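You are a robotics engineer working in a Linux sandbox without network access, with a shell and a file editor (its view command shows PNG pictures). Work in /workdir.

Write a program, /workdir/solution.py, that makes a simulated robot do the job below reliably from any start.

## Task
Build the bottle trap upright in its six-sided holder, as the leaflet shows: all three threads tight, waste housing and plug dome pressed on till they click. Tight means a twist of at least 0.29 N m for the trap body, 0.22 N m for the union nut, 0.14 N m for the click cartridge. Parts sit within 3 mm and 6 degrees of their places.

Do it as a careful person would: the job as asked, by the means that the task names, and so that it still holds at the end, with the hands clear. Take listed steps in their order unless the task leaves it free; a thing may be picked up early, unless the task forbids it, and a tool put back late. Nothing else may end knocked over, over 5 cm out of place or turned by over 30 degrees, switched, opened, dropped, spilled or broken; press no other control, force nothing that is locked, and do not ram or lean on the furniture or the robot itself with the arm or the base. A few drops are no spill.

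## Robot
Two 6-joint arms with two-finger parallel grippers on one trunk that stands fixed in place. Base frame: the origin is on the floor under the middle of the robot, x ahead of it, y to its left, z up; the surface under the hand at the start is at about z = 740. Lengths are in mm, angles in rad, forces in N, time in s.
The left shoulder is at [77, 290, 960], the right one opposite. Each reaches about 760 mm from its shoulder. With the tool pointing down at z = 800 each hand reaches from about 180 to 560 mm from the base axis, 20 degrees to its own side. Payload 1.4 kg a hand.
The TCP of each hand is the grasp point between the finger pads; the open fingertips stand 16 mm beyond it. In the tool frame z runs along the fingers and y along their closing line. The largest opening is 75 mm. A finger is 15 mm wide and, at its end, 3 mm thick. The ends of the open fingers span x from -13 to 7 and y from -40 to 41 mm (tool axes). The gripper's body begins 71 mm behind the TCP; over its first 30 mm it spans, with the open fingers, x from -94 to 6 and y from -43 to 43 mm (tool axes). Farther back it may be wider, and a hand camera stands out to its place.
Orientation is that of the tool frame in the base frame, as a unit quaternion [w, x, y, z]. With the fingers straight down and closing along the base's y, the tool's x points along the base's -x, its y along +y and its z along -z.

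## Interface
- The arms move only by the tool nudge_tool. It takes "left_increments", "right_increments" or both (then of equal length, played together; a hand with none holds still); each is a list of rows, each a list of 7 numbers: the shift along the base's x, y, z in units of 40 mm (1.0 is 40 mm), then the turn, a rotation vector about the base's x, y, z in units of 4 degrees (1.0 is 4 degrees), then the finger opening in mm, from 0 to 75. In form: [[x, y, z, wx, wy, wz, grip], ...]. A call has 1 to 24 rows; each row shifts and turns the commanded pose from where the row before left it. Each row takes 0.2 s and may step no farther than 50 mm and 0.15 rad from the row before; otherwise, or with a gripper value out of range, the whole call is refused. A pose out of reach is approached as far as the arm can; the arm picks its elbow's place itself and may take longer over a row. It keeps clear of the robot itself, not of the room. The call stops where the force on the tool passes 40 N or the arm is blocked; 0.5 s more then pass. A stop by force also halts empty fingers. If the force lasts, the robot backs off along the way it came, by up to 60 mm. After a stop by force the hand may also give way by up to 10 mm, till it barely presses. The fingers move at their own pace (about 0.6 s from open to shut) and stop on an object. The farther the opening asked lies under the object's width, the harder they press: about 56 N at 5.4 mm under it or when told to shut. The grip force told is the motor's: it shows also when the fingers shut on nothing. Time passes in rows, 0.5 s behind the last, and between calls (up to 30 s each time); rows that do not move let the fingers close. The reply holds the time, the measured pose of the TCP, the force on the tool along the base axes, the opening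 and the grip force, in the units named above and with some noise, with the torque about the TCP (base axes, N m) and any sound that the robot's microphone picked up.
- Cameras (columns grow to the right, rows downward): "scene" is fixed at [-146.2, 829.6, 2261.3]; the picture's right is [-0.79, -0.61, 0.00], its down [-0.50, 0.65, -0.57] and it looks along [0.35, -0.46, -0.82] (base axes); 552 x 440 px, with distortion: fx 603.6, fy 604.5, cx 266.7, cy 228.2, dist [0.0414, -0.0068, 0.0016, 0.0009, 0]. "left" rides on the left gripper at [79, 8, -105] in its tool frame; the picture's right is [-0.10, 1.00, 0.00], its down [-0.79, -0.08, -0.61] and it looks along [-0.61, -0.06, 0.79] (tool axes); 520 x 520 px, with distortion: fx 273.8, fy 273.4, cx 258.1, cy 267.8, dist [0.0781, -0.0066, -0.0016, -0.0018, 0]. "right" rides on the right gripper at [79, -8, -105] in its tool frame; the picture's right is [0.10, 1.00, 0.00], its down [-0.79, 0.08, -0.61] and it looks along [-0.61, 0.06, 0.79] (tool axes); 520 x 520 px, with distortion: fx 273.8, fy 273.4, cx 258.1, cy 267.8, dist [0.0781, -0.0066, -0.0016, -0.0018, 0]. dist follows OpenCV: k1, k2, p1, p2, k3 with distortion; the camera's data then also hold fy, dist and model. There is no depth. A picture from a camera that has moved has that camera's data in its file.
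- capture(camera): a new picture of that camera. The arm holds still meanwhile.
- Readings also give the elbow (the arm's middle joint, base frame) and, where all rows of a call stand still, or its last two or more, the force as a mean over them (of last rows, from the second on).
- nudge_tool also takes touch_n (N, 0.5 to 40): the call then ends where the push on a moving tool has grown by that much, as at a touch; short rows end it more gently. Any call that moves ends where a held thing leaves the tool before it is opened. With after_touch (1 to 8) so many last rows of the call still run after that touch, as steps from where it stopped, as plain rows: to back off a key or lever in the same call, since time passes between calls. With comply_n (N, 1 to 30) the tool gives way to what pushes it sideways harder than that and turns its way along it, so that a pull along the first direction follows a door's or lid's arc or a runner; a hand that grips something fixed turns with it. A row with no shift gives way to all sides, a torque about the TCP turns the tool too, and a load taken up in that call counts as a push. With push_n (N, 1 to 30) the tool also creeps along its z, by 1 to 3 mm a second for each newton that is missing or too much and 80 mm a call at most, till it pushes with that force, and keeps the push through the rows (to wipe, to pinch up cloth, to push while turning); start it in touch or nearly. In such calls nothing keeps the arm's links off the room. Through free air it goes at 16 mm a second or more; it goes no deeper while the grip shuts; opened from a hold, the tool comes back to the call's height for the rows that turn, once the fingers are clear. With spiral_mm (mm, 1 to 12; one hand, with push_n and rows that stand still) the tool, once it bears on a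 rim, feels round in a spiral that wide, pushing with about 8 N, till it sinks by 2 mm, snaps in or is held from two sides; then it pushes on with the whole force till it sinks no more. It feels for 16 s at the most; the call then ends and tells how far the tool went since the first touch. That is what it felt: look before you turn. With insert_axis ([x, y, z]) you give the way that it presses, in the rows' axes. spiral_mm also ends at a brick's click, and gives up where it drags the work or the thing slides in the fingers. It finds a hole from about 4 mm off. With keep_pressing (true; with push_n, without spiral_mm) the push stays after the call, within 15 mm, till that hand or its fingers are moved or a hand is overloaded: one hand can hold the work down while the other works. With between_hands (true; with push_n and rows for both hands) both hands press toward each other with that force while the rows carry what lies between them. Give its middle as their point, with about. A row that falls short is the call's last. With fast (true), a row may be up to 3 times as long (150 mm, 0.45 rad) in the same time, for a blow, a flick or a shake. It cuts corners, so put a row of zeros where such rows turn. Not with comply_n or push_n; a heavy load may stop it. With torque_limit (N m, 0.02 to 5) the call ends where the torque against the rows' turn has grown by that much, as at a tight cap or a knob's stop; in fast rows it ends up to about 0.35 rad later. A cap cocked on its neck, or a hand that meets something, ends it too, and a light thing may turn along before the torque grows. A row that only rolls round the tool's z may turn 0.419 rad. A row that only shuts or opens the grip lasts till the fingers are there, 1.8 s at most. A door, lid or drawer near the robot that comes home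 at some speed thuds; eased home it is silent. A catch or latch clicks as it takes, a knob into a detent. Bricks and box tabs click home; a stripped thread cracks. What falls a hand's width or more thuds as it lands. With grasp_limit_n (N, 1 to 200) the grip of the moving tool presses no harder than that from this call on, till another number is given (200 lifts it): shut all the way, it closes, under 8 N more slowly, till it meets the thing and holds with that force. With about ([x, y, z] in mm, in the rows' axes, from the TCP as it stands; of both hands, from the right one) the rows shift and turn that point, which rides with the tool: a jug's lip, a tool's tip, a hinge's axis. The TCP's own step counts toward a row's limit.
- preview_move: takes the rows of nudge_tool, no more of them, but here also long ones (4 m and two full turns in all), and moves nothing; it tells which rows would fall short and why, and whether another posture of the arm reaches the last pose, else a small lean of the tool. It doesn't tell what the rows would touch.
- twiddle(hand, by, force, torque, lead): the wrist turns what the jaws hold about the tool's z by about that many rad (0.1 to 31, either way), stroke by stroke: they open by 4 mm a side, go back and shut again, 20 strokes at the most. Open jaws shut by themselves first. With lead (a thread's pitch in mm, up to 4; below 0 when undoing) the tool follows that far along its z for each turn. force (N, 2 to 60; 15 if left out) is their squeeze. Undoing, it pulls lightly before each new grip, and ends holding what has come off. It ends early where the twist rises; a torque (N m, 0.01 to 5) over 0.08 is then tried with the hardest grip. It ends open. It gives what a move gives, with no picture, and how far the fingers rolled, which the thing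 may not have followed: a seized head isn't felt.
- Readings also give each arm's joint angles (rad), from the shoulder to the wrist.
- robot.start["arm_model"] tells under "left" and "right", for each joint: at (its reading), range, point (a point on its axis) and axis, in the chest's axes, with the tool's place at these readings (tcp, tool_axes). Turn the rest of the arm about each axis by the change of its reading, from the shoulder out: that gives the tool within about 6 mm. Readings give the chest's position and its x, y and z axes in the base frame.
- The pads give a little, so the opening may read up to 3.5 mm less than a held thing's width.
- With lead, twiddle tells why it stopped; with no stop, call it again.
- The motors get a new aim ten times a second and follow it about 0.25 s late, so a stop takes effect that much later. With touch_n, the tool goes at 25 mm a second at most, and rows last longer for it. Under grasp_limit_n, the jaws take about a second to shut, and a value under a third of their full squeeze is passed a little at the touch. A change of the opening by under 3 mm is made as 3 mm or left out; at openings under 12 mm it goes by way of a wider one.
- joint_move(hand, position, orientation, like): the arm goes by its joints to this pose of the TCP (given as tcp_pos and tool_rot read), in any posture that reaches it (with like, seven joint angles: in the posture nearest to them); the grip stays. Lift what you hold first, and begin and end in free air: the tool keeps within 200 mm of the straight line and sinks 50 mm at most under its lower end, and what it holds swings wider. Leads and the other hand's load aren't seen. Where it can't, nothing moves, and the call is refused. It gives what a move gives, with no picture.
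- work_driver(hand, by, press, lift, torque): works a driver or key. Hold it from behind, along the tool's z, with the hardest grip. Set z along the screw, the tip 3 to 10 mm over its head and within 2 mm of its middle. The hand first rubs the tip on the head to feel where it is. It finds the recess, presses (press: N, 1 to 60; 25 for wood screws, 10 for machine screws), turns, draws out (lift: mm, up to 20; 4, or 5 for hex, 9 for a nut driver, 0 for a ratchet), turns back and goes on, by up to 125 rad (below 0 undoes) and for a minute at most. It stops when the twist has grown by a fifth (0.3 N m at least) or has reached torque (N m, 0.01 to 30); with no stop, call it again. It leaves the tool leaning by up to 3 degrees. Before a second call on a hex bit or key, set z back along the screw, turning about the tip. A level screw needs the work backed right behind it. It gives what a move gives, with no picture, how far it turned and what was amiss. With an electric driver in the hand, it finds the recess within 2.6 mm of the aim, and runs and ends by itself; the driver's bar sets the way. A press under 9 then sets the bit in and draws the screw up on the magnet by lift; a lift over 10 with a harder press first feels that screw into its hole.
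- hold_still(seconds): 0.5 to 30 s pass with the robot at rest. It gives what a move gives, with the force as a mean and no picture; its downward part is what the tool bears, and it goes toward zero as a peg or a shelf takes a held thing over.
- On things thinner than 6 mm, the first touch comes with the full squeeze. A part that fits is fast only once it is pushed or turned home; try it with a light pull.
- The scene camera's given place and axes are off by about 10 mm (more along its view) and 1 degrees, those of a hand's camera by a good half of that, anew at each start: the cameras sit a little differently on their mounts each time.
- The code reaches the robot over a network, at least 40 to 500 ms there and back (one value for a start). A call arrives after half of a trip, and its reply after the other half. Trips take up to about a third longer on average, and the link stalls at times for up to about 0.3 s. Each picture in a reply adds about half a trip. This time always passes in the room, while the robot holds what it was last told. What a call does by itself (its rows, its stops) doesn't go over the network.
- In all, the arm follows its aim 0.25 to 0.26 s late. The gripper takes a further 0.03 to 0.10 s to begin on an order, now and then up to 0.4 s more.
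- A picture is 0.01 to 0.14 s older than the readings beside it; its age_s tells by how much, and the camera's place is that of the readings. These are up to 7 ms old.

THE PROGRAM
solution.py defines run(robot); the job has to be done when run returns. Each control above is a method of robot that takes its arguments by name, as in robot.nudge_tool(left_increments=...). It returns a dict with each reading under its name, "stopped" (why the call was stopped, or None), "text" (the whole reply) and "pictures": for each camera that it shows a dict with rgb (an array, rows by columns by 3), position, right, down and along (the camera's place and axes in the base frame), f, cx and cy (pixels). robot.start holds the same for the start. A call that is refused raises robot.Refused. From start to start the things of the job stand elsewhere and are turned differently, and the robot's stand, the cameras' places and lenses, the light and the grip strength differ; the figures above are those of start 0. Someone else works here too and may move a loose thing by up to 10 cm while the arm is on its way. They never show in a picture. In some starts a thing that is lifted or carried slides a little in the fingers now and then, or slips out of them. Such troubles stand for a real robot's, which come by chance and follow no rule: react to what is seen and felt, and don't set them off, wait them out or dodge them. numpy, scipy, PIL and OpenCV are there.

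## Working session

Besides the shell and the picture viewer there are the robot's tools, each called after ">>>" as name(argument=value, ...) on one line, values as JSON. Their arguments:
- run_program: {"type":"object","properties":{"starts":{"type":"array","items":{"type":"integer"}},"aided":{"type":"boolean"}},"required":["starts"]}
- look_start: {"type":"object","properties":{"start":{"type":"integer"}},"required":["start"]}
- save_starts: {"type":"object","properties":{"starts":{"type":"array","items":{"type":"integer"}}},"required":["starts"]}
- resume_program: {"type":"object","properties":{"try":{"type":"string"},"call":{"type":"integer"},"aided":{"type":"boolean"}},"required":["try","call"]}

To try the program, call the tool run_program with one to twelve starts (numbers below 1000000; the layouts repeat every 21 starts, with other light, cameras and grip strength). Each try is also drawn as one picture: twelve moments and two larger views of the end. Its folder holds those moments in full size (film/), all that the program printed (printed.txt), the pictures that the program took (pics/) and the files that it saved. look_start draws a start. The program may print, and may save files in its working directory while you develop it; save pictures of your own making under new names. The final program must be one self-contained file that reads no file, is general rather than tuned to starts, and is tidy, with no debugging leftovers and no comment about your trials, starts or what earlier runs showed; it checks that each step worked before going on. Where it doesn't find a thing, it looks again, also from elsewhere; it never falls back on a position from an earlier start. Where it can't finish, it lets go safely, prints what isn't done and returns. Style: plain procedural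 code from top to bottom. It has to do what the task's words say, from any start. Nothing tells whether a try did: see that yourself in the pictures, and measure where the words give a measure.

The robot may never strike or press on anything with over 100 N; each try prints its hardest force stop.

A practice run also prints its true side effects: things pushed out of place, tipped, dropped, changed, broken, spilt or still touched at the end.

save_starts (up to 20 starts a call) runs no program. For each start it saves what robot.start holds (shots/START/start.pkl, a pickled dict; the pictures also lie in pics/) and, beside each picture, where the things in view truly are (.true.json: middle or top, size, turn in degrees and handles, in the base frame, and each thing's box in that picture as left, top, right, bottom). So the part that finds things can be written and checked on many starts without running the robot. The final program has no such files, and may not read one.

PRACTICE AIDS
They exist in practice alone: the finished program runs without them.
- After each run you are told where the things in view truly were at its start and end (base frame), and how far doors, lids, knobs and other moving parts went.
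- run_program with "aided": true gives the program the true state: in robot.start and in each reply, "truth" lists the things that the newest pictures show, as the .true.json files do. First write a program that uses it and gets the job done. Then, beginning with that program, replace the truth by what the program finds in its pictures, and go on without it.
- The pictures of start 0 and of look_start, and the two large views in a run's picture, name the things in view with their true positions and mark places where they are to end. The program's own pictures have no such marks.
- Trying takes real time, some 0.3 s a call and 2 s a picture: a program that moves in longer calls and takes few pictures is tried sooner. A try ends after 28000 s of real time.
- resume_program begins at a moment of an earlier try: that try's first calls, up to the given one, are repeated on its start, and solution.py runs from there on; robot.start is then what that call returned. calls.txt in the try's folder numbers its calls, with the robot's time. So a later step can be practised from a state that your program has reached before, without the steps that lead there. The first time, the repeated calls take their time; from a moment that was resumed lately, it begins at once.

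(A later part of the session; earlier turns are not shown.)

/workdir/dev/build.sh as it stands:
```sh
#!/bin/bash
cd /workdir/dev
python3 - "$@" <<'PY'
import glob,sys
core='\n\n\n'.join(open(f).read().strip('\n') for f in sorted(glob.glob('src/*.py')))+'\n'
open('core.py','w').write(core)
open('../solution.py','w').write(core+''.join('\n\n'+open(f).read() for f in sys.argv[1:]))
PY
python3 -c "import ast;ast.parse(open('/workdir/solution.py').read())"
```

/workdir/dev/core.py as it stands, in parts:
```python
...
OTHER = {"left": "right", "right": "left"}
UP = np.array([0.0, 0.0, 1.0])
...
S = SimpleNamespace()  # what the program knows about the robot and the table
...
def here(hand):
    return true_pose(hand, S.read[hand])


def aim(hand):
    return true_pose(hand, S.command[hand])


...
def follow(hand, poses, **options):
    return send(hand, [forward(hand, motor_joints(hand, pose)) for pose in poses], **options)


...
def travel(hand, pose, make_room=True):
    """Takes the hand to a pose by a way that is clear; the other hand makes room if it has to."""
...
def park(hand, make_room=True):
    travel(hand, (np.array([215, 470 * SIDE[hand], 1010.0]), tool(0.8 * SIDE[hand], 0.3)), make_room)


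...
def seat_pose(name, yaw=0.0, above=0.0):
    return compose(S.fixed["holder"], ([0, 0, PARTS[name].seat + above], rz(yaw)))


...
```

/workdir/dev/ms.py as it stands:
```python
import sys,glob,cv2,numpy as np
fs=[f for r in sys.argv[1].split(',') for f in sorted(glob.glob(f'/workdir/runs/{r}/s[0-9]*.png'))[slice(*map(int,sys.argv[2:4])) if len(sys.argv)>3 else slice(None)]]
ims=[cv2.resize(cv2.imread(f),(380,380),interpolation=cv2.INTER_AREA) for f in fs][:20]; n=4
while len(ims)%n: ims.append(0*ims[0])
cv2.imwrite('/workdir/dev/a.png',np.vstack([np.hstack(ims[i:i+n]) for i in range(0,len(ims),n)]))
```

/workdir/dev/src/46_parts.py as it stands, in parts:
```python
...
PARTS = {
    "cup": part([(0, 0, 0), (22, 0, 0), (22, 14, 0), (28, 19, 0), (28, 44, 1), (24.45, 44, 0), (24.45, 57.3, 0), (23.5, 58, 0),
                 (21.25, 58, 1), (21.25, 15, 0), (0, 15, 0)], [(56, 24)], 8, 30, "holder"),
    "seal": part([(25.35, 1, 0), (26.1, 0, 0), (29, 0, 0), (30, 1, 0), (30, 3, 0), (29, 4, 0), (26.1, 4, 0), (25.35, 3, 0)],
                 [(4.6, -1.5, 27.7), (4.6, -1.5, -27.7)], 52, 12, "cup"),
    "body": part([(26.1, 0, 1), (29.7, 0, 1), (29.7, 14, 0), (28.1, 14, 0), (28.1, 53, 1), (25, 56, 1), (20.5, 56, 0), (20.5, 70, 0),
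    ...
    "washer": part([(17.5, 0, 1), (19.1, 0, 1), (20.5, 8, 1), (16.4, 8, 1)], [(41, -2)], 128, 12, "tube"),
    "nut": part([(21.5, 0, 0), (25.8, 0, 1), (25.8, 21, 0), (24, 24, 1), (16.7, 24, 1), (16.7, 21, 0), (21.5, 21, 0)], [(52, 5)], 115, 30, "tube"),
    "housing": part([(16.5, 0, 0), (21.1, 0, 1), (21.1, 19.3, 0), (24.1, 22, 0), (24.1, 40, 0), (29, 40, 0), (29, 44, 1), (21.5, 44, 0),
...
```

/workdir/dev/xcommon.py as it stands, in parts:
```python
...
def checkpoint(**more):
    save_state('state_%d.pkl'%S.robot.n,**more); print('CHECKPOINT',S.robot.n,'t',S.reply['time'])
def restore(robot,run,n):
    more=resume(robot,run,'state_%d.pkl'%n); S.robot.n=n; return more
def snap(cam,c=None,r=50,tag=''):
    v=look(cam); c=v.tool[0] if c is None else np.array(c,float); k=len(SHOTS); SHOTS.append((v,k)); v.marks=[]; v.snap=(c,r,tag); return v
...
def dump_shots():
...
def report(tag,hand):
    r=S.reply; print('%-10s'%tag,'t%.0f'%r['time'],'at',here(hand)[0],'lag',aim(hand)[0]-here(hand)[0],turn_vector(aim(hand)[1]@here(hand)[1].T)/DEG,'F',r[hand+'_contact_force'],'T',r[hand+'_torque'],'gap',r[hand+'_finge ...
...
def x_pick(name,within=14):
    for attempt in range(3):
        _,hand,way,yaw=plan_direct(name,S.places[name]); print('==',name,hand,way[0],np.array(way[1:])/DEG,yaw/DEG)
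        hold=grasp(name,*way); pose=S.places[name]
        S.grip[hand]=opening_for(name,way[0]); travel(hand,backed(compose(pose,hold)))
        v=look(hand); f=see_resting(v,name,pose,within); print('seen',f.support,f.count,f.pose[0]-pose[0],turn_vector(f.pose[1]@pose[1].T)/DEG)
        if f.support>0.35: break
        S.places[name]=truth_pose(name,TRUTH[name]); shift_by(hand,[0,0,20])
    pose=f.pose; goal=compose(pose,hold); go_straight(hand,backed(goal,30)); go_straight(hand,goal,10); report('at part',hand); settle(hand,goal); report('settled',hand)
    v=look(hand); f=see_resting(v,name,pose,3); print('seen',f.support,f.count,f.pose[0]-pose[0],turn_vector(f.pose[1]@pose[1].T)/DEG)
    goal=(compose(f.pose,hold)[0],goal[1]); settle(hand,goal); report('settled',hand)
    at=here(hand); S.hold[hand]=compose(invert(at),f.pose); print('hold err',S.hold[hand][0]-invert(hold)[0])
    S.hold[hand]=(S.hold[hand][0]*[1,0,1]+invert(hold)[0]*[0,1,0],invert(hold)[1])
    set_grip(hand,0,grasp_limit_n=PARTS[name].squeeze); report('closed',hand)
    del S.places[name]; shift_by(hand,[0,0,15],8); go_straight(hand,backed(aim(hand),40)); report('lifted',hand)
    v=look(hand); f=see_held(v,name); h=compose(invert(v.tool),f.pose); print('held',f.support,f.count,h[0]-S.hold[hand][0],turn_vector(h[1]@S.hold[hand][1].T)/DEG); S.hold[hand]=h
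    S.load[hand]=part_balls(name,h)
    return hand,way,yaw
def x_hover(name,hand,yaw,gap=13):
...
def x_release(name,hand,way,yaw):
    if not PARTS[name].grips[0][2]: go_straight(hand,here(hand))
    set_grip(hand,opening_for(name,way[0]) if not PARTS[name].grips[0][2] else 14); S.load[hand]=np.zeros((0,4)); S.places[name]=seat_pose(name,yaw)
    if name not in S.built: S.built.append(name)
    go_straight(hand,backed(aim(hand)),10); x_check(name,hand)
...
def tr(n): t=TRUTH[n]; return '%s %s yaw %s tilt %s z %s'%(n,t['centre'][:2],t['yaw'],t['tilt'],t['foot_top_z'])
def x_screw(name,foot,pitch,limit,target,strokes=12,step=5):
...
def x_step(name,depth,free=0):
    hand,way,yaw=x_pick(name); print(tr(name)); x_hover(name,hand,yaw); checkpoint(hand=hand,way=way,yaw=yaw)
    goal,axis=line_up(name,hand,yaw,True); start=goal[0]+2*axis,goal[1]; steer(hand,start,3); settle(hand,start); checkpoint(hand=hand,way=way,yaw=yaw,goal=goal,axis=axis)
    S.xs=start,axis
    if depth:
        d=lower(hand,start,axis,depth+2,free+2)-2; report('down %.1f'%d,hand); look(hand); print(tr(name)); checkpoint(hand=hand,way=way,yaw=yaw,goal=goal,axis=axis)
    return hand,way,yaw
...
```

```bash
cd /workdir/dev && rm a.png; python3 ms.py 022_start19; cat ../runs/022_start19/printed.txt | cut -c1-190 | head -32
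```

```text
   reg left [-0.41 -1.77  0.42] 0.72/226
   reg right [ 0.19 -0.19  0.04] 0.74/134
   see tube 0.53/150 moved [ 0.91  0.1  -1.36] at [  0.91   0.1  182.64] lean [0.33 0.04] | truth tube [520.0, 100.0] yaw -129.0 tilt 0 z [824.0, 924.0]
   see washer 0.55/163 moved [-1.7   1.11  1.1 ] at [ -2.69  -0.52 199.42] lean [0.14 0.55] | truth washer [516.0, 99.0] yaw -55.0 tilt 1 z [940.0, 949.0]
   reg left [-0.49 -1.78  0.86] 0.73/224
   reg right [ 0.05 -0.34  0.13] 0.73/134
   see tube 0.51/143 moved [ 0.2  -0.15  0.19] at [  1.11  -0.06 182.83] lean [ 0.39 -0.05] | truth tube [520.0, 100.0] yaw -129.0 tilt 0 z [824.0, 924.0]
   see washer 0.54/160 moved [0.17 0.01 0.85] at [  0.67  -0.45 192.79] lean [0.17 0.19] | truth washer [520.0, 99.0] yaw -55.0 tilt 1 z [934.0, 943.0]
CHECKPOINT 385 t 535.4
-1.2       t536 at [520.67 100.76 934.51] lag [-0.29 -0.76 -2.27] [-0.48 -0.    0.76] F [4.8, -2.3, 1.6] T [0.01, 0.08, 0.02] gap 40.5 7.7  
2.1        t537 at [520.07 100.97 931.2 ] lag [ 0.15 -1.14 -0.97] [-0.51 -0.14  0.75] F [-3.8, 2.0, -1.9] T [-0.01, 0.0, 0.03] gap 40.5 7.2  
3.3        t538 at [519.75 100.57 930.  ] lag [ 0.47 -0.97 -1.79] [-0.51 -0.14  0.75] F [0.0, -1.2, 1.6] T [0.01, 0.04, -0.04] gap 40.5 7.1  
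5.7        t539 at [520.13 100.17 927.61] lag [ 0.19 -0.68 -1.41] [-0.49 -0.03  0.74] F [2.6, -0.8, 1.1] T [0.0, 0.04, -0.03] gap 40.5 7.6  
washer [520.0, 101.0] yaw -55.0 tilt 2 z [917.0, 926.0] tube [520.0, 100.0] yaw -129.0 tilt 0 z [824.0, 924.0]
7.6        t541 at [520.12 100.18 925.71] lag [ 0.18 -0.67 -1.53] [-0.49 -0.03  0.74] F [0.1, -0.6, 1.1] T [0.02, 0.05, 0.02] gap 40.5 8.0  
8.8        t542 at [519.91 100.08 924.51] lag [ 0.37 -0.57 -2.34] [-0.49 -0.03  0.74] F [0.7, 0.1, 0.3] T [0.05, 0.01, 0.0] gap 40.5 7.5  
11.8       t542 at [519.62 100.69 921.51] lag [ 0.7  -1.14 -1.36] [-0.54 -0.13  0.86] F [1.8, -1.0, 0.6] T [0.0, 0.08, -0.02] gap 40.5 7.5  
12.9       t544 at [520.31 100.29 920.4 ] lag [ 0.13 -0.88 -2.26] [-0.54 -0.13  0.86] F [-3.8, 1.7, -0.8] T [0.02, -0.01, 0.02] gap 40.5 7.4  
washer [520.0, 100.0] yaw -55.0 tilt 2 z [910.0, 919.0] tube [520.0, 100.0] yaw -129.0 tilt 0 z [824.0, 924.0]
15.6       t545 at [520.2 100.7 917.7] lag [ 0.15 -1.31 -1.58] [-0.54 -0.13  0.86] F [-6.4, 2.3, -1.7] T [0.04, 0.04, -0.02] gap 40.5 7.7  
17.3       t546 at [520.07 100.   916.01] lag [ 0.21 -0.76 -1.91] [-0.49 -0.03  0.74] F [1.1, -1.1, 0.9] T [0.02, 0.04, -0.03] gap 40.5 7.6  
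19.7       t547 at [519.77 100.21 913.61] lag [ 0.49 -0.9  -1.51] [-0.51 -0.14  0.75] F [-4.0, 1.8, -0.2] T [0.07, 0.05, 0.0] gap 40.5 7.6  
20.8       t548 at [520.56 100.01 912.51] lag [-0.24 -0.7  -2.43] [-0.49 -0.03  0.74] F [-0.7, 0.1, 0.9] T [0.05, 0.01, 0.02] gap 40.5 7.7  
washer [521.0, 100.0] yaw -55.0 tilt 2 z [902.0, 912.0] tube [520.0, 100.0] yaw -129.0 tilt 0 z [824.0, 924.0]
23.4       t549 at [520.06 100.62 909.91] lag [ 0.08 -1.25 -1.84] [-0.51 -0.13  0.75] F [0.8, -1.3, 1.2] T [0.05, 0.02, 0.02] gap 40.5 7.5  
25.7       t550 at [519.85 100.53 907.61] lag [ 0.25 -1.27 -1.56] [-0.54 -0.13  0.86] F [-2.3, 0.4, 0.1] T [0.02, 0.03, 0.01] gap 40.5 7.6  
28.3       t551 at [519.34 100.33 905.02] lag [ 0.78 -1.17 -0.99] [-0.53 -0.13  0.86] F [-3.2, 1.7, -0.5] T [0.04, 0.03, -0.03] gap 40.5 7.4  
29.9       t552 at [519.53 100.14 903.42] lag [ 0.76 -1.   -1.4 ] [-0.53 -0.13  0.86] F [-2.8, 1.1, 0.5] T [0.02, 0.04, -0.01] gap 40.5 7.2  
washer [520.0, 101.0] yaw -55.0 tilt 2 z [893.0, 902.0] tube [520.0, 100.0] yaw -129.0 tilt 0 z [824.0, 924.0]
31.4       t553 at [519.23 100.44 901.93] lag [ 1.17 -1.28 -1.92] [-0.53 -0.13  0.86] F [1.4, -0.3, 0.4] T [0.04, 0.03, -0.02] gap 40.5 6.9  
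33.0       t554 at [519.92 100.14 900.32] lag [ 0.68 -1.04 -2.33] [-0.53 -0.13  0.86] F [-0.3, -0.1, 0.8] T [0.01, 0.01, 0.0] gap 40.5 7.4  
34.8       t555 at [519.81  99.85 898.52] lag [ 0.77 -0.72 -2.54] [-0.53 -0.13  0.86] F [-0.6, 0.8, 2.1] T [0.05, 0.06, -0.01] gap 40.5 7.4  
```

View /workdir/dev/a.png

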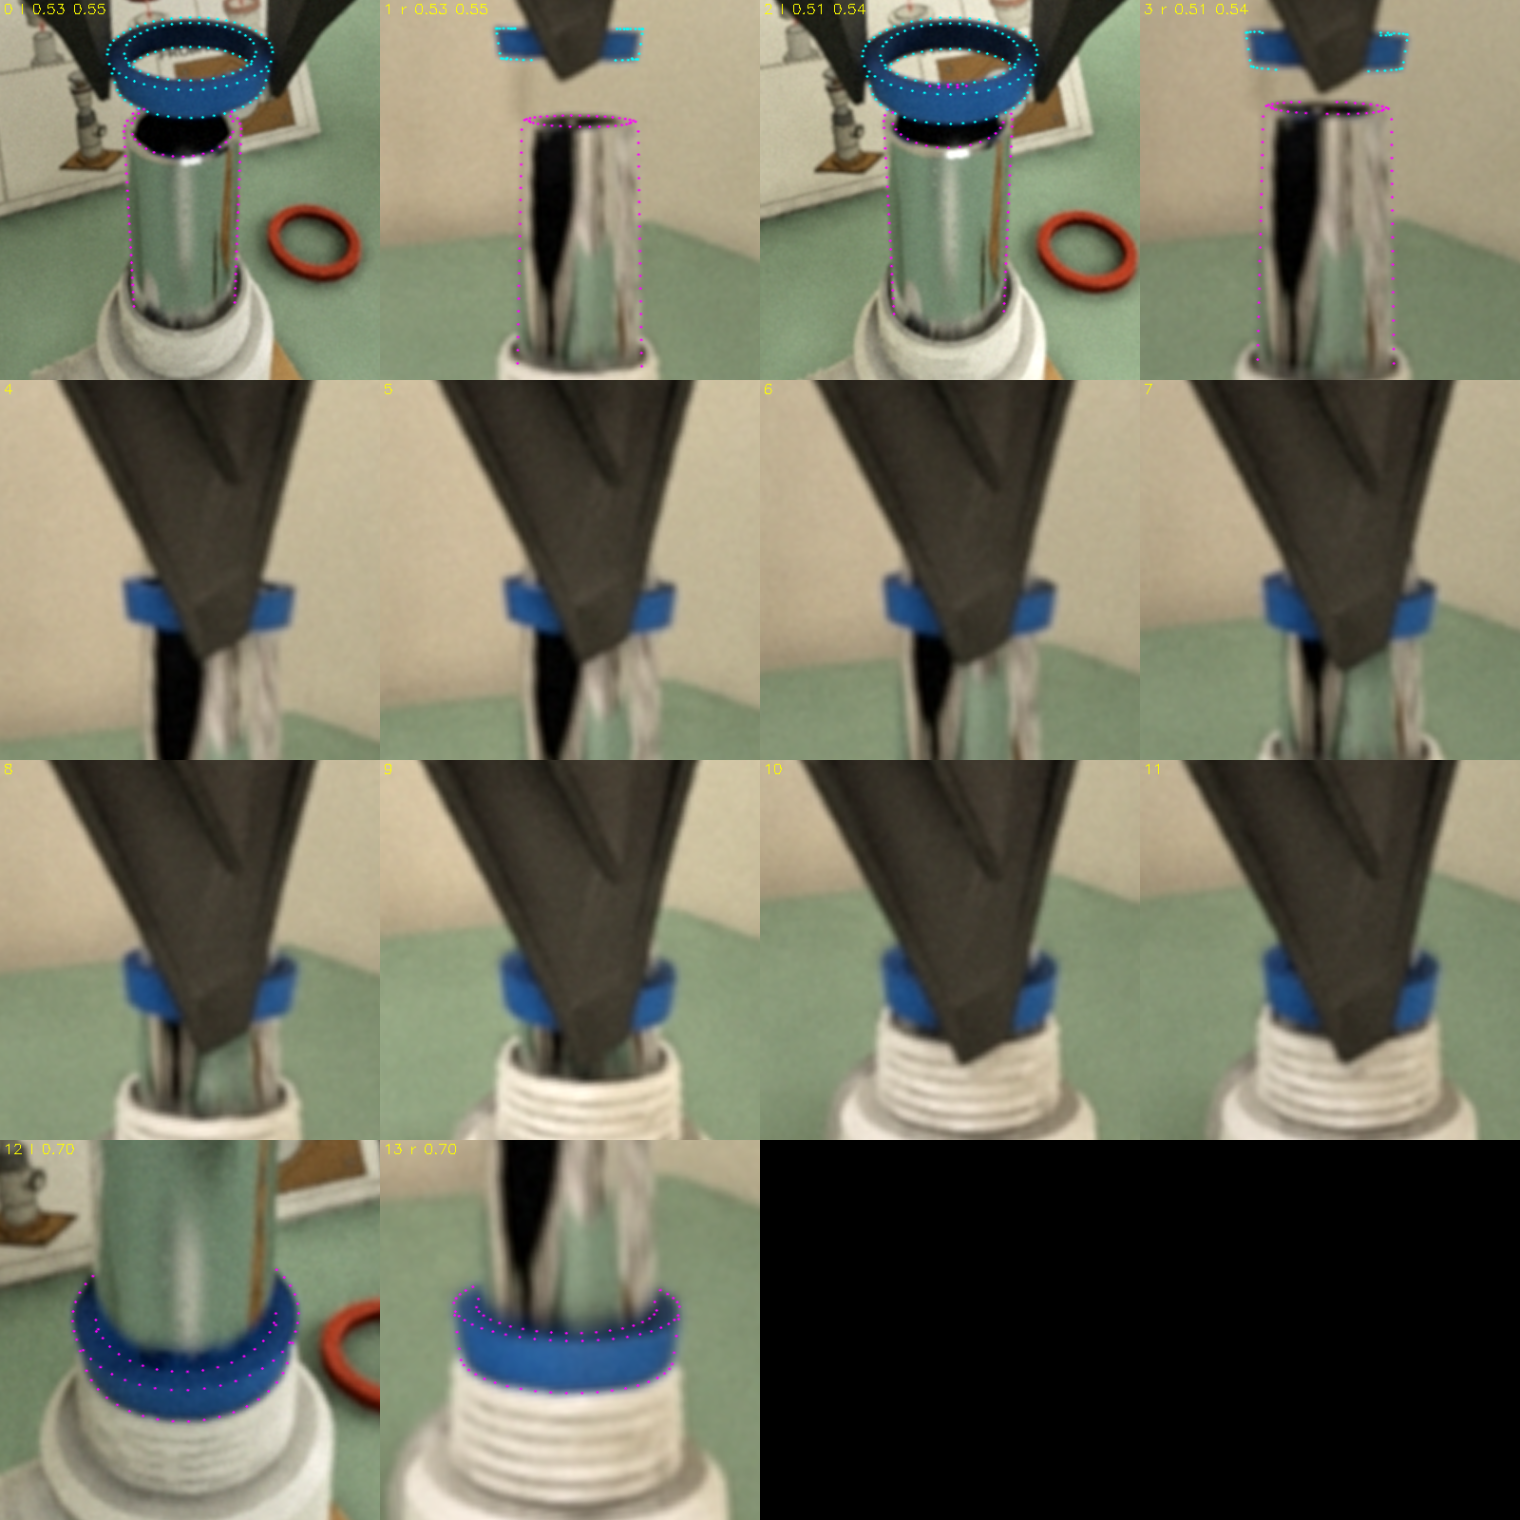

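```bash
cd /workdir/dev && sed -i 's/\[(41, -2)\], 127.5, 6,/[(41, -2)], 128, 12,/' src/46_parts.py
cat >> xcommon.py <<'E'
def x_creep(name,hand,start,axis,most,step=2,stop=3.5,every=4,others=()):
    for k in range(int(most/step)):
        at,R=aim(hand); miss=start[0]-here(hand)[0]; r=follow(hand,[(at+0.3*(miss-(miss@axis)*axis)*((here(hand)[0]-aim(hand)[0])@axis<3)-step*axis,R)])
        report('%.1f'%((start[0]-here(hand)[0])@axis-2),hand)
        if k%every==every-1: snap(OTHER[hand],here(hand)[0],45); print(tr(name),*[tr(o) for o in others])
        if (here(hand)[0]-aim(hand)[0])@axis>stop or r['stopped'] or 'click' in r['text']: break
    snap(OTHER[hand],here(hand)[0],45); print(tr(name),*[tr(o) for o in others])
E
sed -i 's/return hand,way,yaw$/return hand,way,yaw/; s/^    if depth:$/    S.xs=start,axis\n    if depth:/' xcommon.py
cat > e5.py <<'E'
def run(robot):
    try:
        m=restore(robot,'022_start19',427); S.places['washer']=seat_pose('washer'); name='nut'
        hand,way,yaw=x_step(name,0)
        x_creep(name,hand,*S.xs,90,3,4.5,4,['tube']); checkpoint(hand=hand,way=way,yaw=yaw)
        x_release(name,hand,way,yaw); checkpoint()
    finally: dump_shots()
E
./build.sh xcommon.py e5.py
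```

```text
(no output)
```

>>> resume_program(try="022_start19", call=427, aided=true)

```text
start 19: the program ran to its end; ended at 630 s after 59 calls; force stops 0; side effects: none; picture: runs/023_start19/film.png
truly, at the start (base frame, mm): trap cup middle [647.0, 428.0, 769.0], turned 82.0 degrees; cup seal middle [465.0, -67.0, 756.0], turned -90.0 degrees; dip tube middle [522.0, 420.0, 790.0], turned -92.0 degrees; cone washer middle [463.0, -145.0, 758.0], turned -93.0 degrees; basin gasket middle [607.0, -31.0, 744.0], turned -7.0 degrees; waste strainer middle [302.0, -277.0, 751.0], turned 104.0 degrees; trap body middle [423.0, 502.0, 766.0], turned 141.0 degrees; union nut middle [358.0, 261.0, 752.0], turned 175.0 degrees; waste housing middle [365.0, 160.0, 764.0], turned -86.0 degrees; click cartridge middle [410.0, 5.0, 751.0], turned -144.0 degrees; plug dome middle [616.0, -311.0, 751.0], turned 50.0 degrees
truly, at the end (base frame, mm): trap cup middle [520.0, 100.0, 777.0], turned 27.0 degrees; cup seal middle [521.0, 100.0, 794.0], turned -21.0 degrees; dip tube middle [520.0, 100.0, 874.0], turned -130.0 degrees; basin gasket middle [607.0, -31.0, 744.0], turned -7.0 degrees; waste strainer middle [302.0, -277.0, 751.0], turned 104.0 degrees; trap body middle [520.0, 108.0, 832.0], turned 89.0 degrees; union nut middle [520.0, 100.0, 874.0], turned 156.0 degrees; waste housing middle [365.0, 160.0, 764.0], turned -86.0 degrees; click cartridge middle [410.0, 5.0, 751.0], turned -144.0 degrees; plug dome middle [616.0, -311.0, 751.0], turned 50.0 degrees; leaflet middle [813.0, 90.0, 873.0], turned -95.0 degrees
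1.59 -0.3  -2.13] [-0.18 -0.06  0.72] F [0.8, -0.1, 2.1] T [0.0, 0.07, 0.02] gap 51.3 28.9  
33.3       t613 at [519.42  97.92 909.2 ] lag [ 1.23  0.16 -2.34] [-0.18 -0.06  0.72] F [-1.2, 0.7, -0.6] T [0.01, 0.01, 0.0] gap 51.3 28.9  
nut [521.0, 99.0] yaw 156.0 tilt 1 z [890.0, 914.0] tube [520.0, 100.0] yaw -130.0 tilt 0 z [824.0, 924.0]
35.5       t615 at [519.31  98.12 907.  ] lag [ 1.24  0.13 -3.16] [-0.18 -0.06  0.72] F [0.6, 0.8, 0.4] T [-0.02, 0.05, 0.0] gap 51.3 29.1  
39.0       t616 at [519.4   98.43 903.51] lag [ 1.12 -0.18 -2.68] [-0.18 -0.06  0.72] F [1.0, -0.2, 1.4] T [-0.01, 0.07, -0.02] gap 51.3 29.3  
43.1       t617 at [518.79  98.75 899.42] lag [ 1.63 -0.47 -1.61] [-0.18 -0.06  0.72] F [3.2, -1.0, 0.4] T [-0.01, 0.08, 0.01] gap 51.3 29.1  
45.2       t618 at [519.28  98.65 897.32] lag [ 1.21 -0.44 -2.52] [-0.18 -0.06  0.72] F [2.7, -1.1, 1.3] T [0.01, 0.08, -0.01] gap 51.3 29.4  
nut [520.0, 99.0] yaw 156.0 tilt 1 z [877.0, 902.0] tube [520.0, 100.0] yaw -130.0 tilt 0 z [824.0, 924.0]
48.4       t619 at [519.17  98.96 894.12] lag [ 1.24 -0.79 -2.34] [-0.18 -0.06  0.72] F [0.5, -0.9, 1.1] T [-0.02, 0.04, -0.02] gap 51.3 29.4  
51.5       t620 at [518.65  98.97 891.05] lag [ 1.7  -0.93 -2.28] [-0.16  0.05  0.72] F [1.3, -0.9, 0.2] T [0.0, 0.06, 0.06] gap 51.3 29.1  
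53.8       t621 at [519.23  98.16 888.74] lag [ 1.21 -0.25 -2.98] [-0.27  0.07  0.69] F [-1.4, 1.3, 0.5] T [0.02, 0.04, 0.01] gap 51.3 29.0  
57.1       t622 at [518.83  99.48 885.46] lag [ 1.52 -1.45 -2.71] [-0.27  0.07  0.69] F [0.3, -0.5, 1.3] T [-0.01, 0.04, 0.02] gap 51.3 29.4  
nut [520.0, 100.0] yaw 156.0 tilt 1 z [866.0, 891.0] tube [520.0, 100.0] yaw -130.0 tilt 0 z [824.0, 924.0]
59.9       t623 at [519.12  98.98 882.65] lag [ 1.25 -1.23 -2.93] [-0.27  0.07  0.69] F [0.2, -1.2, 1.0] T [0.06, 0.03, 0.01] gap 51.3 28.9  
61.8       t624 at [518.72  98.29 880.74] lag [ 1.58 -0.67 -4.03] [-0.18 -0.06  0.72] F [1.7, 0.3, 5.4] T [-0.04, 0.2, 0.0] gap 51.3 28.8  
62.0       t625 at [519.39  97.8  880.57] lag [ 0.89 -0.17 -6.87] [0.02 0.24 0.63] F [3.5, -1.5, 7.3] T [-0.05, 0.23, 0.0] gap 51.3 29.0  
nut [520.0, 99.0] yaw 156.0 tilt 1 z [862.0, 887.0] tube [521.0, 99.0] yaw -130.0 tilt 1 z [824.0, 924.0]
CHECKPOINT 481 t 625.2
   reg left [ 0.37 -0.32  0.05] 0.68/234
   reg right [ 0.48 -0.74 -0.28] 0.71/97
   see nut 0.57/232 moved [0.15 0.33 6.1 ] at [  0.15   0.33 133.1 ] lean [0.65 0.21] | truth nut [520.0, 100.0] yaw 156.0 tilt 0 z [862.0, 886.0]
CHECKPOINT 486 t 629.4
```

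```bash
cd /workdir/dev && rm a.png; python3 ms.py 023_start19; cat ../runs/023_start19/printed.txt | cut -c1-190 | head -28
```

```text
== nut left 0 [180.  30.] -202.97949334957394
seen 0.45634438141367306 175 [ 4.76 -0.05 -0.6 ] [-0.03  0.   -0.  ]
at part    t577 at [355.48 261.97 762.98] lag [ 1.55 -0.51 -2.28] [-0.21 -0.03  0.57] F [-2.7, -1.0, 1.5] T [0.07, 0.09, 0.03] gap 69.4 0.1  
settled    t579 at [356.9  261.75 760.96] lag [ 1.09 -0.65 -2.39] [-0.52 -0.37  0.99] F [-1.5, -1.1, 0.5] T [0.02, 0.01, -0.03] gap 69.4 0.0  
seen 0.5314022544065086 164 [-0.24  0.04  0.39] [-0.03 -0.   -0.  ]
settled    t579 at [356.9  261.75 760.96] lag [ 1.09 -0.65 -2.39] [-0.52 -0.37  0.99] F [-1.5, -1.1, 0.5] T [0.02, 0.01, -0.03] gap 69.4 0.0  
hold err [-0.13 -0.31 -0.12]
closed     t582 at [357.57 261.26 761.  ] lag [ 0.42 -0.17 -2.44] [-0.27  0.1   0.93] F [0.6, -0.1, -0.3] T [0.02, -0.01, 0.03] gap 51.3 28.9  
lifted     t584 at [342.74 264.22 812.2 ] lag [ 0.54 -1.85 -1.47] [-0.28  0.11  0.93] F [1.3, -0.2, -3.3] T [0.01, -0.08, 0.03] gap 51.3 29.0  
held 0.4940604759470075 162 [ 1.2  -0.04 -0.87] [ 0.11  1.21 -0.07]
nut [343.0, 265.0] yaw 175.0 tilt 1 z [791.0, 816.0]
hover      t590 at [518.11  99.33 957.87] lag [ 0.97 -0.57  0.  ] [-0.15 -0.19  0.67] F [-1.4, 1.1, -1.1] T [-0.04, 0.01, 0.02] gap 51.3 28.8  
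watch True [453.07 -27.07 973.57]
CHECKPOINT 441 t 590.7
   reg left [ 0.02 -0.15  0.88] 0.70/145
   reg right [ 0.2  -1.01  0.1 ] 0.72/123
   see tube 0.51/121 moved [ 1.17 -0.1  -1.52] at [  1.17  -0.1  182.48] lean [ 0.4  -0.06] | truth tube [520.0, 100.0] yaw -130.0 tilt 0 z [824.0, 924.0]
   see nut 0.64/225 moved [ 0.52  0.14 -0.08] at [ -0.52   0.46 197.77] lean [0.19 1.04] | truth nut [519.0, 100.0] yaw 156.0 tilt 1 z [938.0, 963.0]
   reg left [ 0.35 -0.09  0.93] 0.71/149
   reg right [ 0.21 -1.03  0.08] 0.72/123
   see tube 0.55/113 moved [-0.1   0.08 -0.11] at [  1.07  -0.02 182.36] lean [ 0.45 -0.09] | truth tube [520.0, 100.0] yaw -130.0 tilt 0 z [824.0, 924.0]
   see nut 0.64/224 moved [ 0.33 -0.13 -0.02] at [  1.54  -0.9  193.42] lean [0.42 0.11] | truth nut [521.0, 99.0] yaw 156.0 tilt 0 z [934.0, 958.0]
CHECKPOINT 452 t 600.9
0.6        t602 at [519.07  99.04 941.99] lag [ 1.06 -0.53 -1.96] [-0.15 -0.07  0.62] F [1.8, -1.1, 0.8] T [-0.01, 0.01, 0.03] gap 51.3 29.0  
3.6        t603 at [519.44  98.34 938.99] lag [ 0.78 -0.01 -1.98] [-0.13  0.04  0.61] F [-0.5, -0.4, 0.8] T [0.0, 0.06, 0.0] gap 51.3 29.0  
7.8        t604 at [518.53  99.15 934.8 ] lag [ 1.65 -0.79 -0.8 ] [-0.29 -0.04  0.69] F [2.5, -1.2, 0.5] T [0.02, 0.05, 0.03] gap 51.3 29.6  
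9.4        t605 at [518.91  98.16 933.2 ] lag [ 1.5   0.   -2.22] [-0.16  0.04  0.72] F [0.1, 0.1, 1.6] T [-0.01, 0.04, -0.02] gap 51.3 29.1  
nut [520.0, 100.0] yaw 156.0 tilt 1 z [914.0, 938.0] tube [520.0, 100.0] yaw -130.0 tilt 0 z [824.0, 924.0]
```

View /workdir/dev/a.png

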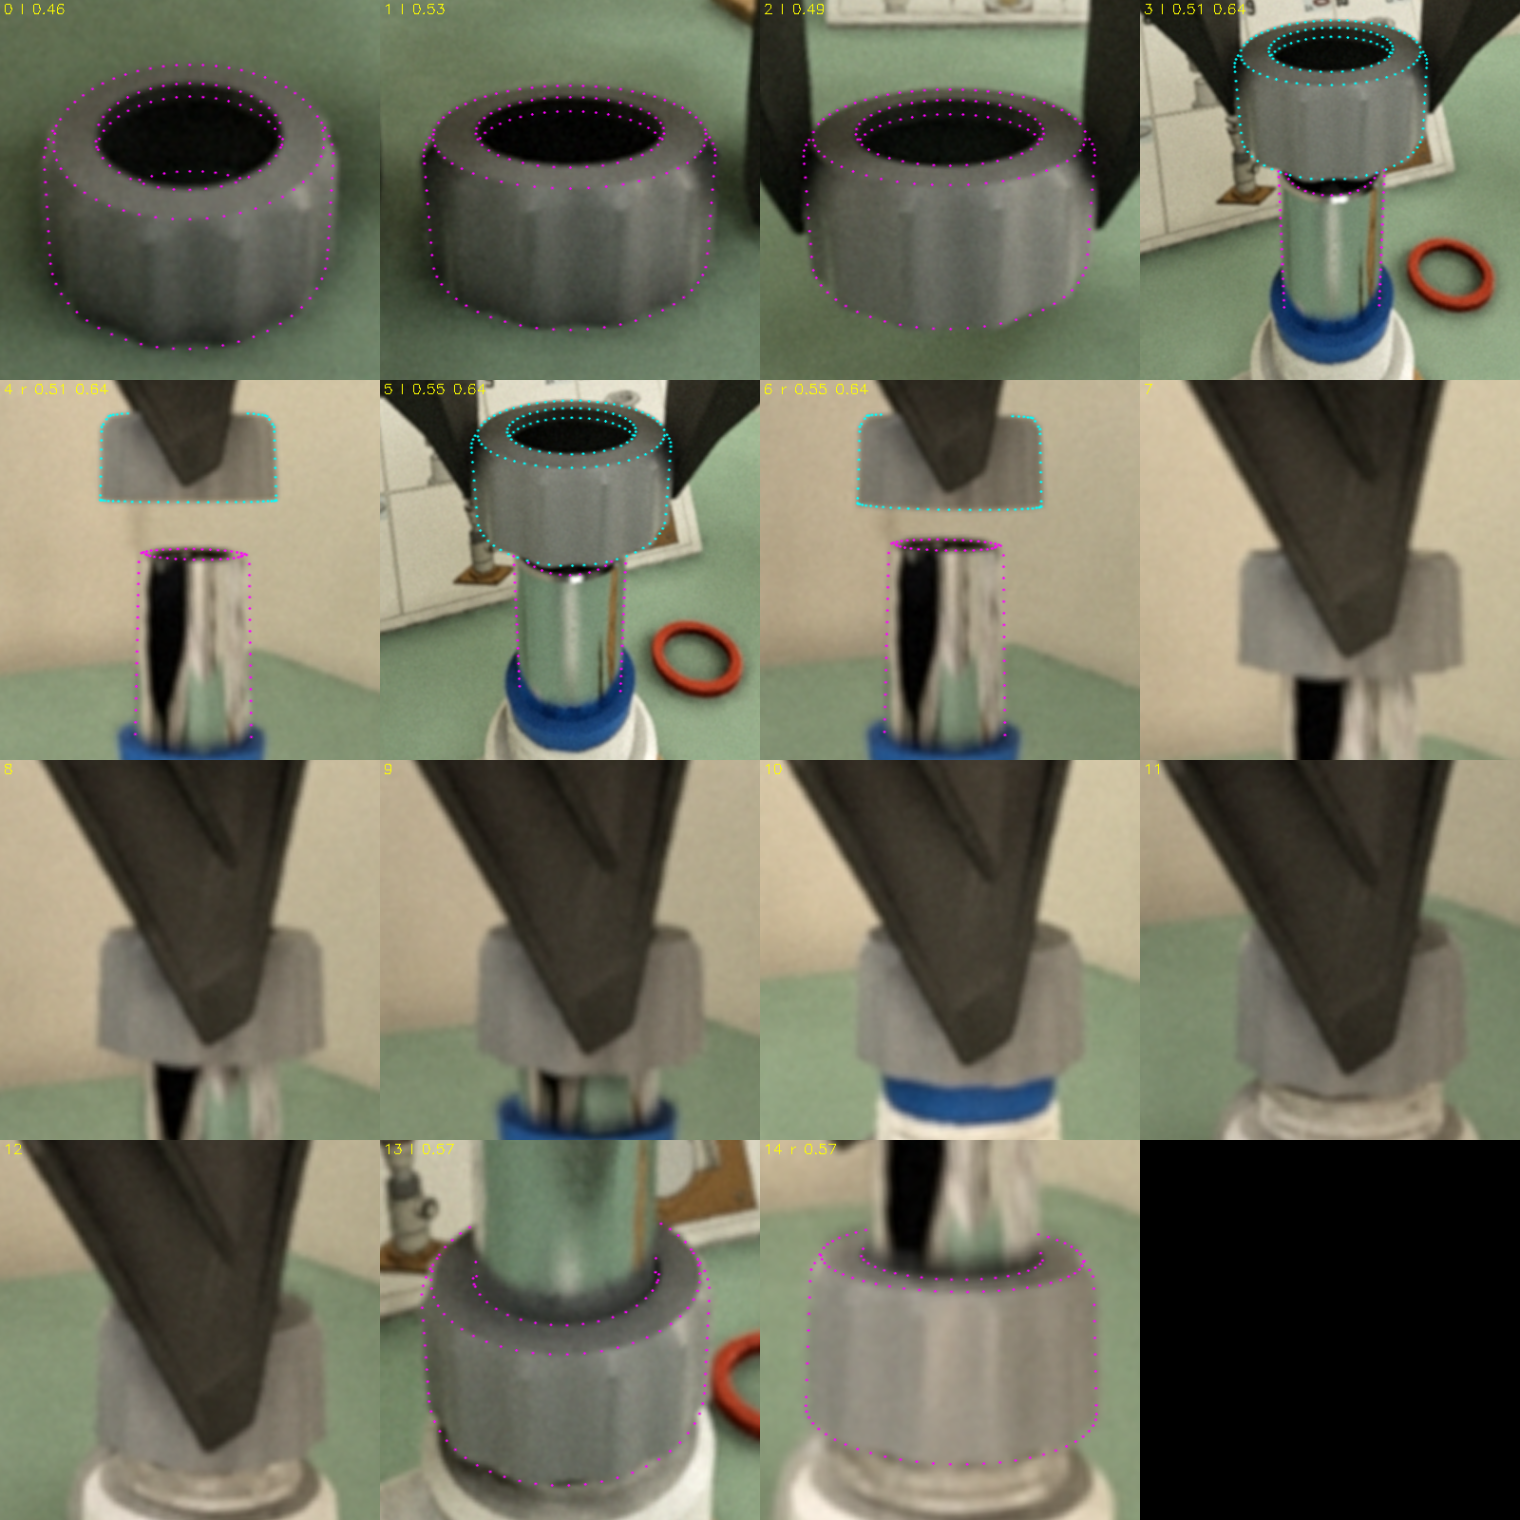

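```bash
cd /workdir/dev && cat > e5.py <<'E'
def run(robot):
    try:
        m=restore(robot,'023_start19',486); name='nut'
        foot=S.fixed['holder'][0]+122*UP; S.places[name]=(foot,np.eye(3)); park('right')
        hand=x_screw(name,foot,3,0.2,0.7); print(tr(name)); checkpoint()
    finally: dump_shots()
E
./build.sh xcommon.py e5.py
```

```text
(no output)
```

>>> resume_program(try="023_start19", call=486, aided=true)

```text
start 19: the program ran to its end; ended at 751 s after 62 calls; force stops 0; side effects: none; picture: runs/024_start19/film.png
truly, at the start (base frame, mm): trap cup middle [647.0, 428.0, 769.0], turned 82.0 degrees; cup seal middle [465.0, -67.0, 756.0], turned -90.0 degrees; dip tube middle [522.0, 420.0, 790.0], turned -92.0 degrees; cone washer middle [463.0, -145.0, 758.0], turned -93.0 degrees; basin gasket middle [607.0, -31.0, 744.0], turned -7.0 degrees; waste strainer middle [302.0, -277.0, 751.0], turned 104.0 degrees; trap body middle [423.0, 502.0, 766.0], turned 141.0 degrees; union nut middle [358.0, 261.0, 752.0], turned 175.0 degrees; waste housing middle [365.0, 160.0, 764.0], turned -86.0 degrees; click cartridge middle [410.0, 5.0, 751.0], turned -144.0 degrees; plug dome middle [616.0, -311.0, 751.0], turned 50.0 degrees
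truly, at the end (base frame, mm): trap cup middle [520.0, 100.0, 777.0], turned 27.0 degrees; cup seal middle [521.0, 100.0, 794.0], turned -23.0 degrees; dip tube middle [520.0, 100.0, 874.0], turned -133.0 degrees; basin gasket middle [607.0, -31.0, 744.0], turned -7.0 degrees; waste strainer middle [302.0, -277.0, 751.0], turned 104.0 degrees; trap body middle [521.0, 108.0, 832.0], turned 86.0 degrees; union nut middle [520.0, 100.0, 868.0], turned 153.0 degrees; waste housing middle [365.0, 160.0, 764.0], turned -86.0 degrees; click cartridge middle [410.0, 5.0, 751.0], turned -144.0 degrees; plug dome middle [616.0, -311.0, 751.0], turned 50.0 degrees; leaflet middle [813.0, 90.0, 873.0], turned -95.0 degrees
strokes left 22.0 41.33166855246357 -88.66833144753643
   reg left [-0.74 -1.23  1.08] 0.64/229
shift [ 0.74  1.23 -1.08]
stroke 130 tot 130 T [-0.05, 0.02, 0.12] F [-9.0, 2.6, -0.2] 50.8 nut [520.0, 99.0] yaw 25.0 tilt 0 z [861.0, 885.0] 
stroke 129 tot 260 T [-0.06, 0.0, 0.07] F [-6.6, 1.0, -0.7] 49.7 nut [519.0, 100.0] yaw -104.0 tilt 0 z [860.0, 884.0] 
stroke 129 tot 389 T [-0.05, 0.07, 0.07] F [-7.6, 1.1, 0.6] 50.8 nut [519.0, 100.0] yaw 127.0 tilt 0 z [859.0, 883.0] 
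stroke 129 tot 518 T [-0.05, 0.02, 0.06] F [-9.7, 2.2, 0.0] 50.8 nut [520.0, 100.0] yaw -3.0 tilt 0 z [858.0, 882.0] 
stroke 129 tot 648 T [-0.05, -0.02, 0.08] F [-6.5, 0.8, -0.2] 49.7 nut [520.0, 100.0] yaw -132.0 tilt 0 z [857.0, 881.0] 
stroke 56 tot 704 T [0.02, -0.02, -0.02] F [-2.8, 0.4, 0.3] 50.8 nut [519.0, 100.0] yaw 172.0 tilt 0 z [856.0, 881.0] stopped in row 13 (left hand): the torque grew by the amount asked; the commanded pose is now the measured one
CHECKPOINT 529 t 730.7
  56.8 [-0.04, 0.06, 0.08] 50.8 
  57.4 [0.0, 0.08, 0.22] 50.8 
  59.0 [0.06, 0.04, 0.24] 50.8 
  60.2 [0.02, 0.06, 0.25] 50.8 
  61.6 [0.08, 0.17, 0.34] 50.8 
  62.8 [0.05, 0.1, 0.33] 50.8 
  64.5 [0.07, 0.04, 0.28] 50.8 
  65.9 [-0.03, -0.04, 0.35] 50.8 
  67.1 [0.03, -0.04, 0.33] 50.8 
  68.4 [-0.07, -0.09, 0.47] 50.8 
  70.1 [-0.04, 0.01, 0.38] 50.8 
  71.6 [0.01, -0.05, 0.41] 50.8 
  72.7 [-0.02, -0.07, 0.39] 50.8 
  74.5 [0.03, -0.01, 0.4] 50.8 
  75.0 [-0.01, -0.05, 0.59] 50.5 
  76.1 [0.19, 0.14, 0.78] 50.5 
nut [520.0, 100.0] yaw 153.0 tilt 0 z [856.0, 880.0]
CHECKPOINT 548 t 750.8
```

```bash
cd /workdir/dev && cat ../runs/024_start19/printed.txt | cut -c1-290 | head -48
```

```text
strokes left 22.0 41.33166855246357 -88.66833144753643
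   reg left [-0.74 -1.23  1.08] 0.64/229
shift [ 0.74  1.23 -1.08]
stroke 130 tot 130 T [-0.05, 0.02, 0.12] F [-9.0, 2.6, -0.2] 50.8 nut [520.0, 99.0] yaw 25.0 tilt 0 z [861.0, 885.0] 
stroke 129 tot 260 T [-0.06, 0.0, 0.07] F [-6.6, 1.0, -0.7] 49.7 nut [519.0, 100.0] yaw -104.0 tilt 0 z [860.0, 884.0] 
stroke 129 tot 389 T [-0.05, 0.07, 0.07] F [-7.6, 1.1, 0.6] 50.8 nut [519.0, 100.0] yaw 127.0 tilt 0 z [859.0, 883.0] 
stroke 129 tot 518 T [-0.05, 0.02, 0.06] F [-9.7, 2.2, 0.0] 50.8 nut [520.0, 100.0] yaw -3.0 tilt 0 z [858.0, 882.0] 
stroke 129 tot 648 T [-0.05, -0.02, 0.08] F [-6.5, 0.8, -0.2] 49.7 nut [520.0, 100.0] yaw -132.0 tilt 0 z [857.0, 881.0] 
stroke 56 tot 704 T [0.02, -0.02, -0.02] F [-2.8, 0.4, 0.3] 50.8 nut [519.0, 100.0] yaw 172.0 tilt 0 z [856.0, 881.0] stopped in row 13 (left hand): the torque grew by the amount asked; the commanded pose is now the measured one
CHECKPOINT 529 t 730.7
  56.8 [-0.04, 0.06, 0.08] 50.8 
  57.4 [0.0, 0.08, 0.22] 50.8 
  59.0 [0.06, 0.04, 0.24] 50.8 
  60.2 [0.02, 0.06, 0.25] 50.8 
  61.6 [0.08, 0.17, 0.34] 50.8 
  62.8 [0.05, 0.1, 0.33] 50.8 
  64.5 [0.07, 0.04, 0.28] 50.8 
  65.9 [-0.03, -0.04, 0.35] 50.8 
  67.1 [0.03, -0.04, 0.33] 50.8 
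  68.4 [-0.07, -0.09, 0.47] 50.8 
  70.1 [-0.04, 0.01, 0.38] 50.8 
  71.6 [0.01, -0.05, 0.41] 50.8 
  72.7 [-0.02, -0.07, 0.39] 50.8 
  74.5 [0.03, -0.01, 0.4] 50.8 
  75.0 [-0.01, -0.05, 0.59] 50.5 
  76.1 [0.19, 0.14, 0.78] 50.5 
nut [520.0, 100.0] yaw 153.0 tilt 0 z [856.0, 880.0]
CHECKPOINT 548 t 750.8
```

```bash
cd /workdir/dev && sed -i 's/\[(52, 5)\], 115,/[(52, 5)], 116,/' src/46_parts.py
cat >> xcommon.py <<'E'
def x_press(name,hand,start,axis,most,step=1.5,fmax=30,every=4,others=()):
    for k in range(int(most/step)):
        at,R=aim(hand); miss=start[0]-here(hand)[0]; r=follow(hand,[(at+0.7*(miss-(miss@axis)*axis)-step*axis,R)])
        report('%.1f'%((start[0]-here(hand)[0])@axis-2),hand)
        if k%every==every-1: snap(OTHER[hand],here(hand)[0],45); print(tr(name),*[tr(o) for o in others])
        if r[hand+'_contact_force'][2]>fmax or r['stopped'] or 'click' in r['text']: break
    snap(OTHER[hand],here(hand)[0],45); print(tr(name),*[tr(o) for o in others])
E
cat > e5.py <<'E'
def run(robot):
    try:
        m=restore(robot,'024_start19',548); S.places['nut']=seat_pose('nut'); name='housing'; PARTS[name].squeeze=200
        hand,way,yaw=x_step(name,0)
        x_press(name,hand,*S.xs,60,1.5,30,4,['tube']); checkpoint(hand=hand,way=way,yaw=yaw)
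        x_release(name,hand,way,yaw); checkpoint()
    finally: dump_shots()
E
./build.sh xcommon.py e5.py
```

```text
(no output)
```

>>> resume_program(try="024_start19", call=548, aided=true)

```text
start 19: the program ran to its end; ended at 835 s after 84 calls; force stops 0; side effects: none; picture: runs/025_start19/film.png
truly, at the start (base frame, mm): trap cup middle [647.0, 428.0, 769.0], turned 82.0 degrees; cup seal middle [465.0, -67.0, 756.0], turned -90.0 degrees; dip tube middle [522.0, 420.0, 790.0], turned -92.0 degrees; cone washer middle [463.0, -145.0, 758.0], turned -93.0 degrees; basin gasket middle [607.0, -31.0, 744.0], turned -7.0 degrees; waste strainer middle [302.0, -277.0, 751.0], turned 104.0 degrees; trap body middle [423.0, 502.0, 766.0], turned 141.0 degrees; union nut middle [358.0, 261.0, 752.0], turned 175.0 degrees; waste housing middle [365.0, 160.0, 764.0], turned -86.0 degrees; click cartridge middle [410.0, 5.0, 751.0], turned -144.0 degrees; plug dome middle [616.0, -311.0, 751.0], turned 50.0 degrees
truly, at the end (base frame, mm): trap cup middle [520.0, 99.0, 777.0], turned 30.0 degrees; dip tube middle [521.0, 99.0, 874.0], turned -130.0 degrees; basin gasket middle [607.0, -31.0, 744.0], turned -7.0 degrees; waste strainer middle [302.0, -277.0, 751.0], turned 104.0 degrees; trap body middle [520.0, 108.0, 832.0], turned 90.0 degrees; union nut middle [520.0, 99.0, 868.0], turned 156.0 degrees; waste housing middle [521.0, 99.0, 934.0], turned -84.0 degrees; click cartridge middle [410.0, 5.0, 751.0], turned -144.0 degrees; plug dome middle [616.0, -311.0, 751.0], turned 50.0 degrees; leaflet middle [813.0, 90.0, 873.0], turned -95.0 degrees
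19.2       t817 at [519.9   98.98 952.9 ] lag [-21.44   7.89 -21.87] [ 2.25  6.17 -0.14] F [0.2, -0.2, 14.4] T [-0.01, -0.01, 0.03] gap 56.7 60.3  
19.4       t818 at [519.49  99.69 952.73] lag [-22.37   7.87 -23.21] [ 2.28  6.39 -0.16] F [-3.3, 1.6, 13.6] T [-0.06, -0.07, 0.0] gap 56.7 59.8  
19.6       t819 at [519.75  98.6  952.46] lag [-23.68   9.17 -24.45] [ 2.47  6.76 -0.11] F [-0.9, 0.4, 15.8] T [-0.01, -0.07, -0.03] gap 56.7 60.1  
20.2       t820 at [519.32  99.71 951.91] lag [-24.49   9.02 -25.41] [ 2.52  7.08 -0.13] F [-1.2, 0.7, 14.9] T [-0.06, -0.07, 0.02] gap 56.7 60.0  
housing [524.0, 98.0] yaw -84.0 tilt 1 z [908.0, 959.0] tube [523.0, 98.0] yaw -131.0 tilt 1 z [824.0, 924.0]
20.9       t821 at [520.57  98.84 951.25] lag [-26.67  10.08 -26.26] [ 2.88  7.63 -0.18] F [-1.5, 0.3, 15.9] T [0.02, -0.08, 0.03] gap 56.7 60.1  
21.1       t822 at [520.92  98.45 950.99] lag [-28.84  11.26 -27.51] [ 3.08  8.11 -0.14] F [-0.4, 0.0, 16.8] T [-0.04, -0.06, 0.02] gap 56.7 59.6  
21.3       t823 at [520.87  98.69 950.76] lag [-30.84  12.1  -28.79] [ 3.42  8.79 -0.08] F [-0.2, -0.4, 17.2] T [0.0, -0.05, 0.02] gap 56.7 60.0  
21.5       t824 at [519.63  98.91 950.61] lag [-31.63  12.78 -30.15] [ 3.6   9.12 -0.05] F [-0.5, 0.2, 17.7] T [-0.04, -0.09, 0.0] gap 56.7 59.9  
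housing [525.0, 97.0] yaw -84.0 tilt 1 z [908.0, 959.0] tube [524.0, 98.0] yaw -130.0 tilt 1 z [824.0, 925.0]
21.7       t826 at [519.11  99.2  950.44] lag [-32.26  13.24 -31.49] [ 3.56  9.35 -0.21] F [-2.7, 1.4, 16.3] T [-0.05, -0.19, -0.02] gap 56.7 59.8  
21.9       t826 at [519.49  99.43 950.16] lag [-33.43  13.56 -32.72] [ 3.82  9.56 -0.14] F [-0.4, 0.5, 18.0] T [-0.01, -0.11, 0.01] gap 56.7 59.7  
22.4       t828 at [519.76  99.74 949.69] lag [-34.76  13.63 -33.77] [ 3.91  9.91 -0.25] F [-1.5, 0.8, 18.6] T [-0.04, -0.12, 0.03] gap 56.7 59.7  
23.2       t828 at [519.42  99.15 948.93] lag [-35.67  14.39 -34.52] [ 4.07 10.29 -0.1 ] F [-1.3, 1.4, 19.9] T [-0.05, -0.15, 0.01] gap 56.7 59.7  
housing [526.0, 97.0] yaw -84.0 tilt 2 z [908.0, 959.0] tube [524.0, 98.0] yaw -130.0 tilt 2 z [824.0, 925.0]
housing [526.0, 97.0] yaw -84.0 tilt 2 z [908.0, 959.0] tube [524.0, 98.0] yaw -130.0 tilt 2 z [824.0, 925.0]
CHECKPOINT 627 t 828.4
   reg left [-1.46 -1.86  1.07] 0.61/145
   reg right [-0.25 -0.66  0.54] 0.63/162
   see housing 0.56/343 moved [ 1.24 -0.19  4.73] at [  1.24  -0.19 193.23] lean [0.47 0.08] | truth housing [521.0, 99.0] yaw -84.0 tilt 0 z [909.0, 958.0]
CHECKPOINT 632 t 834.0
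```

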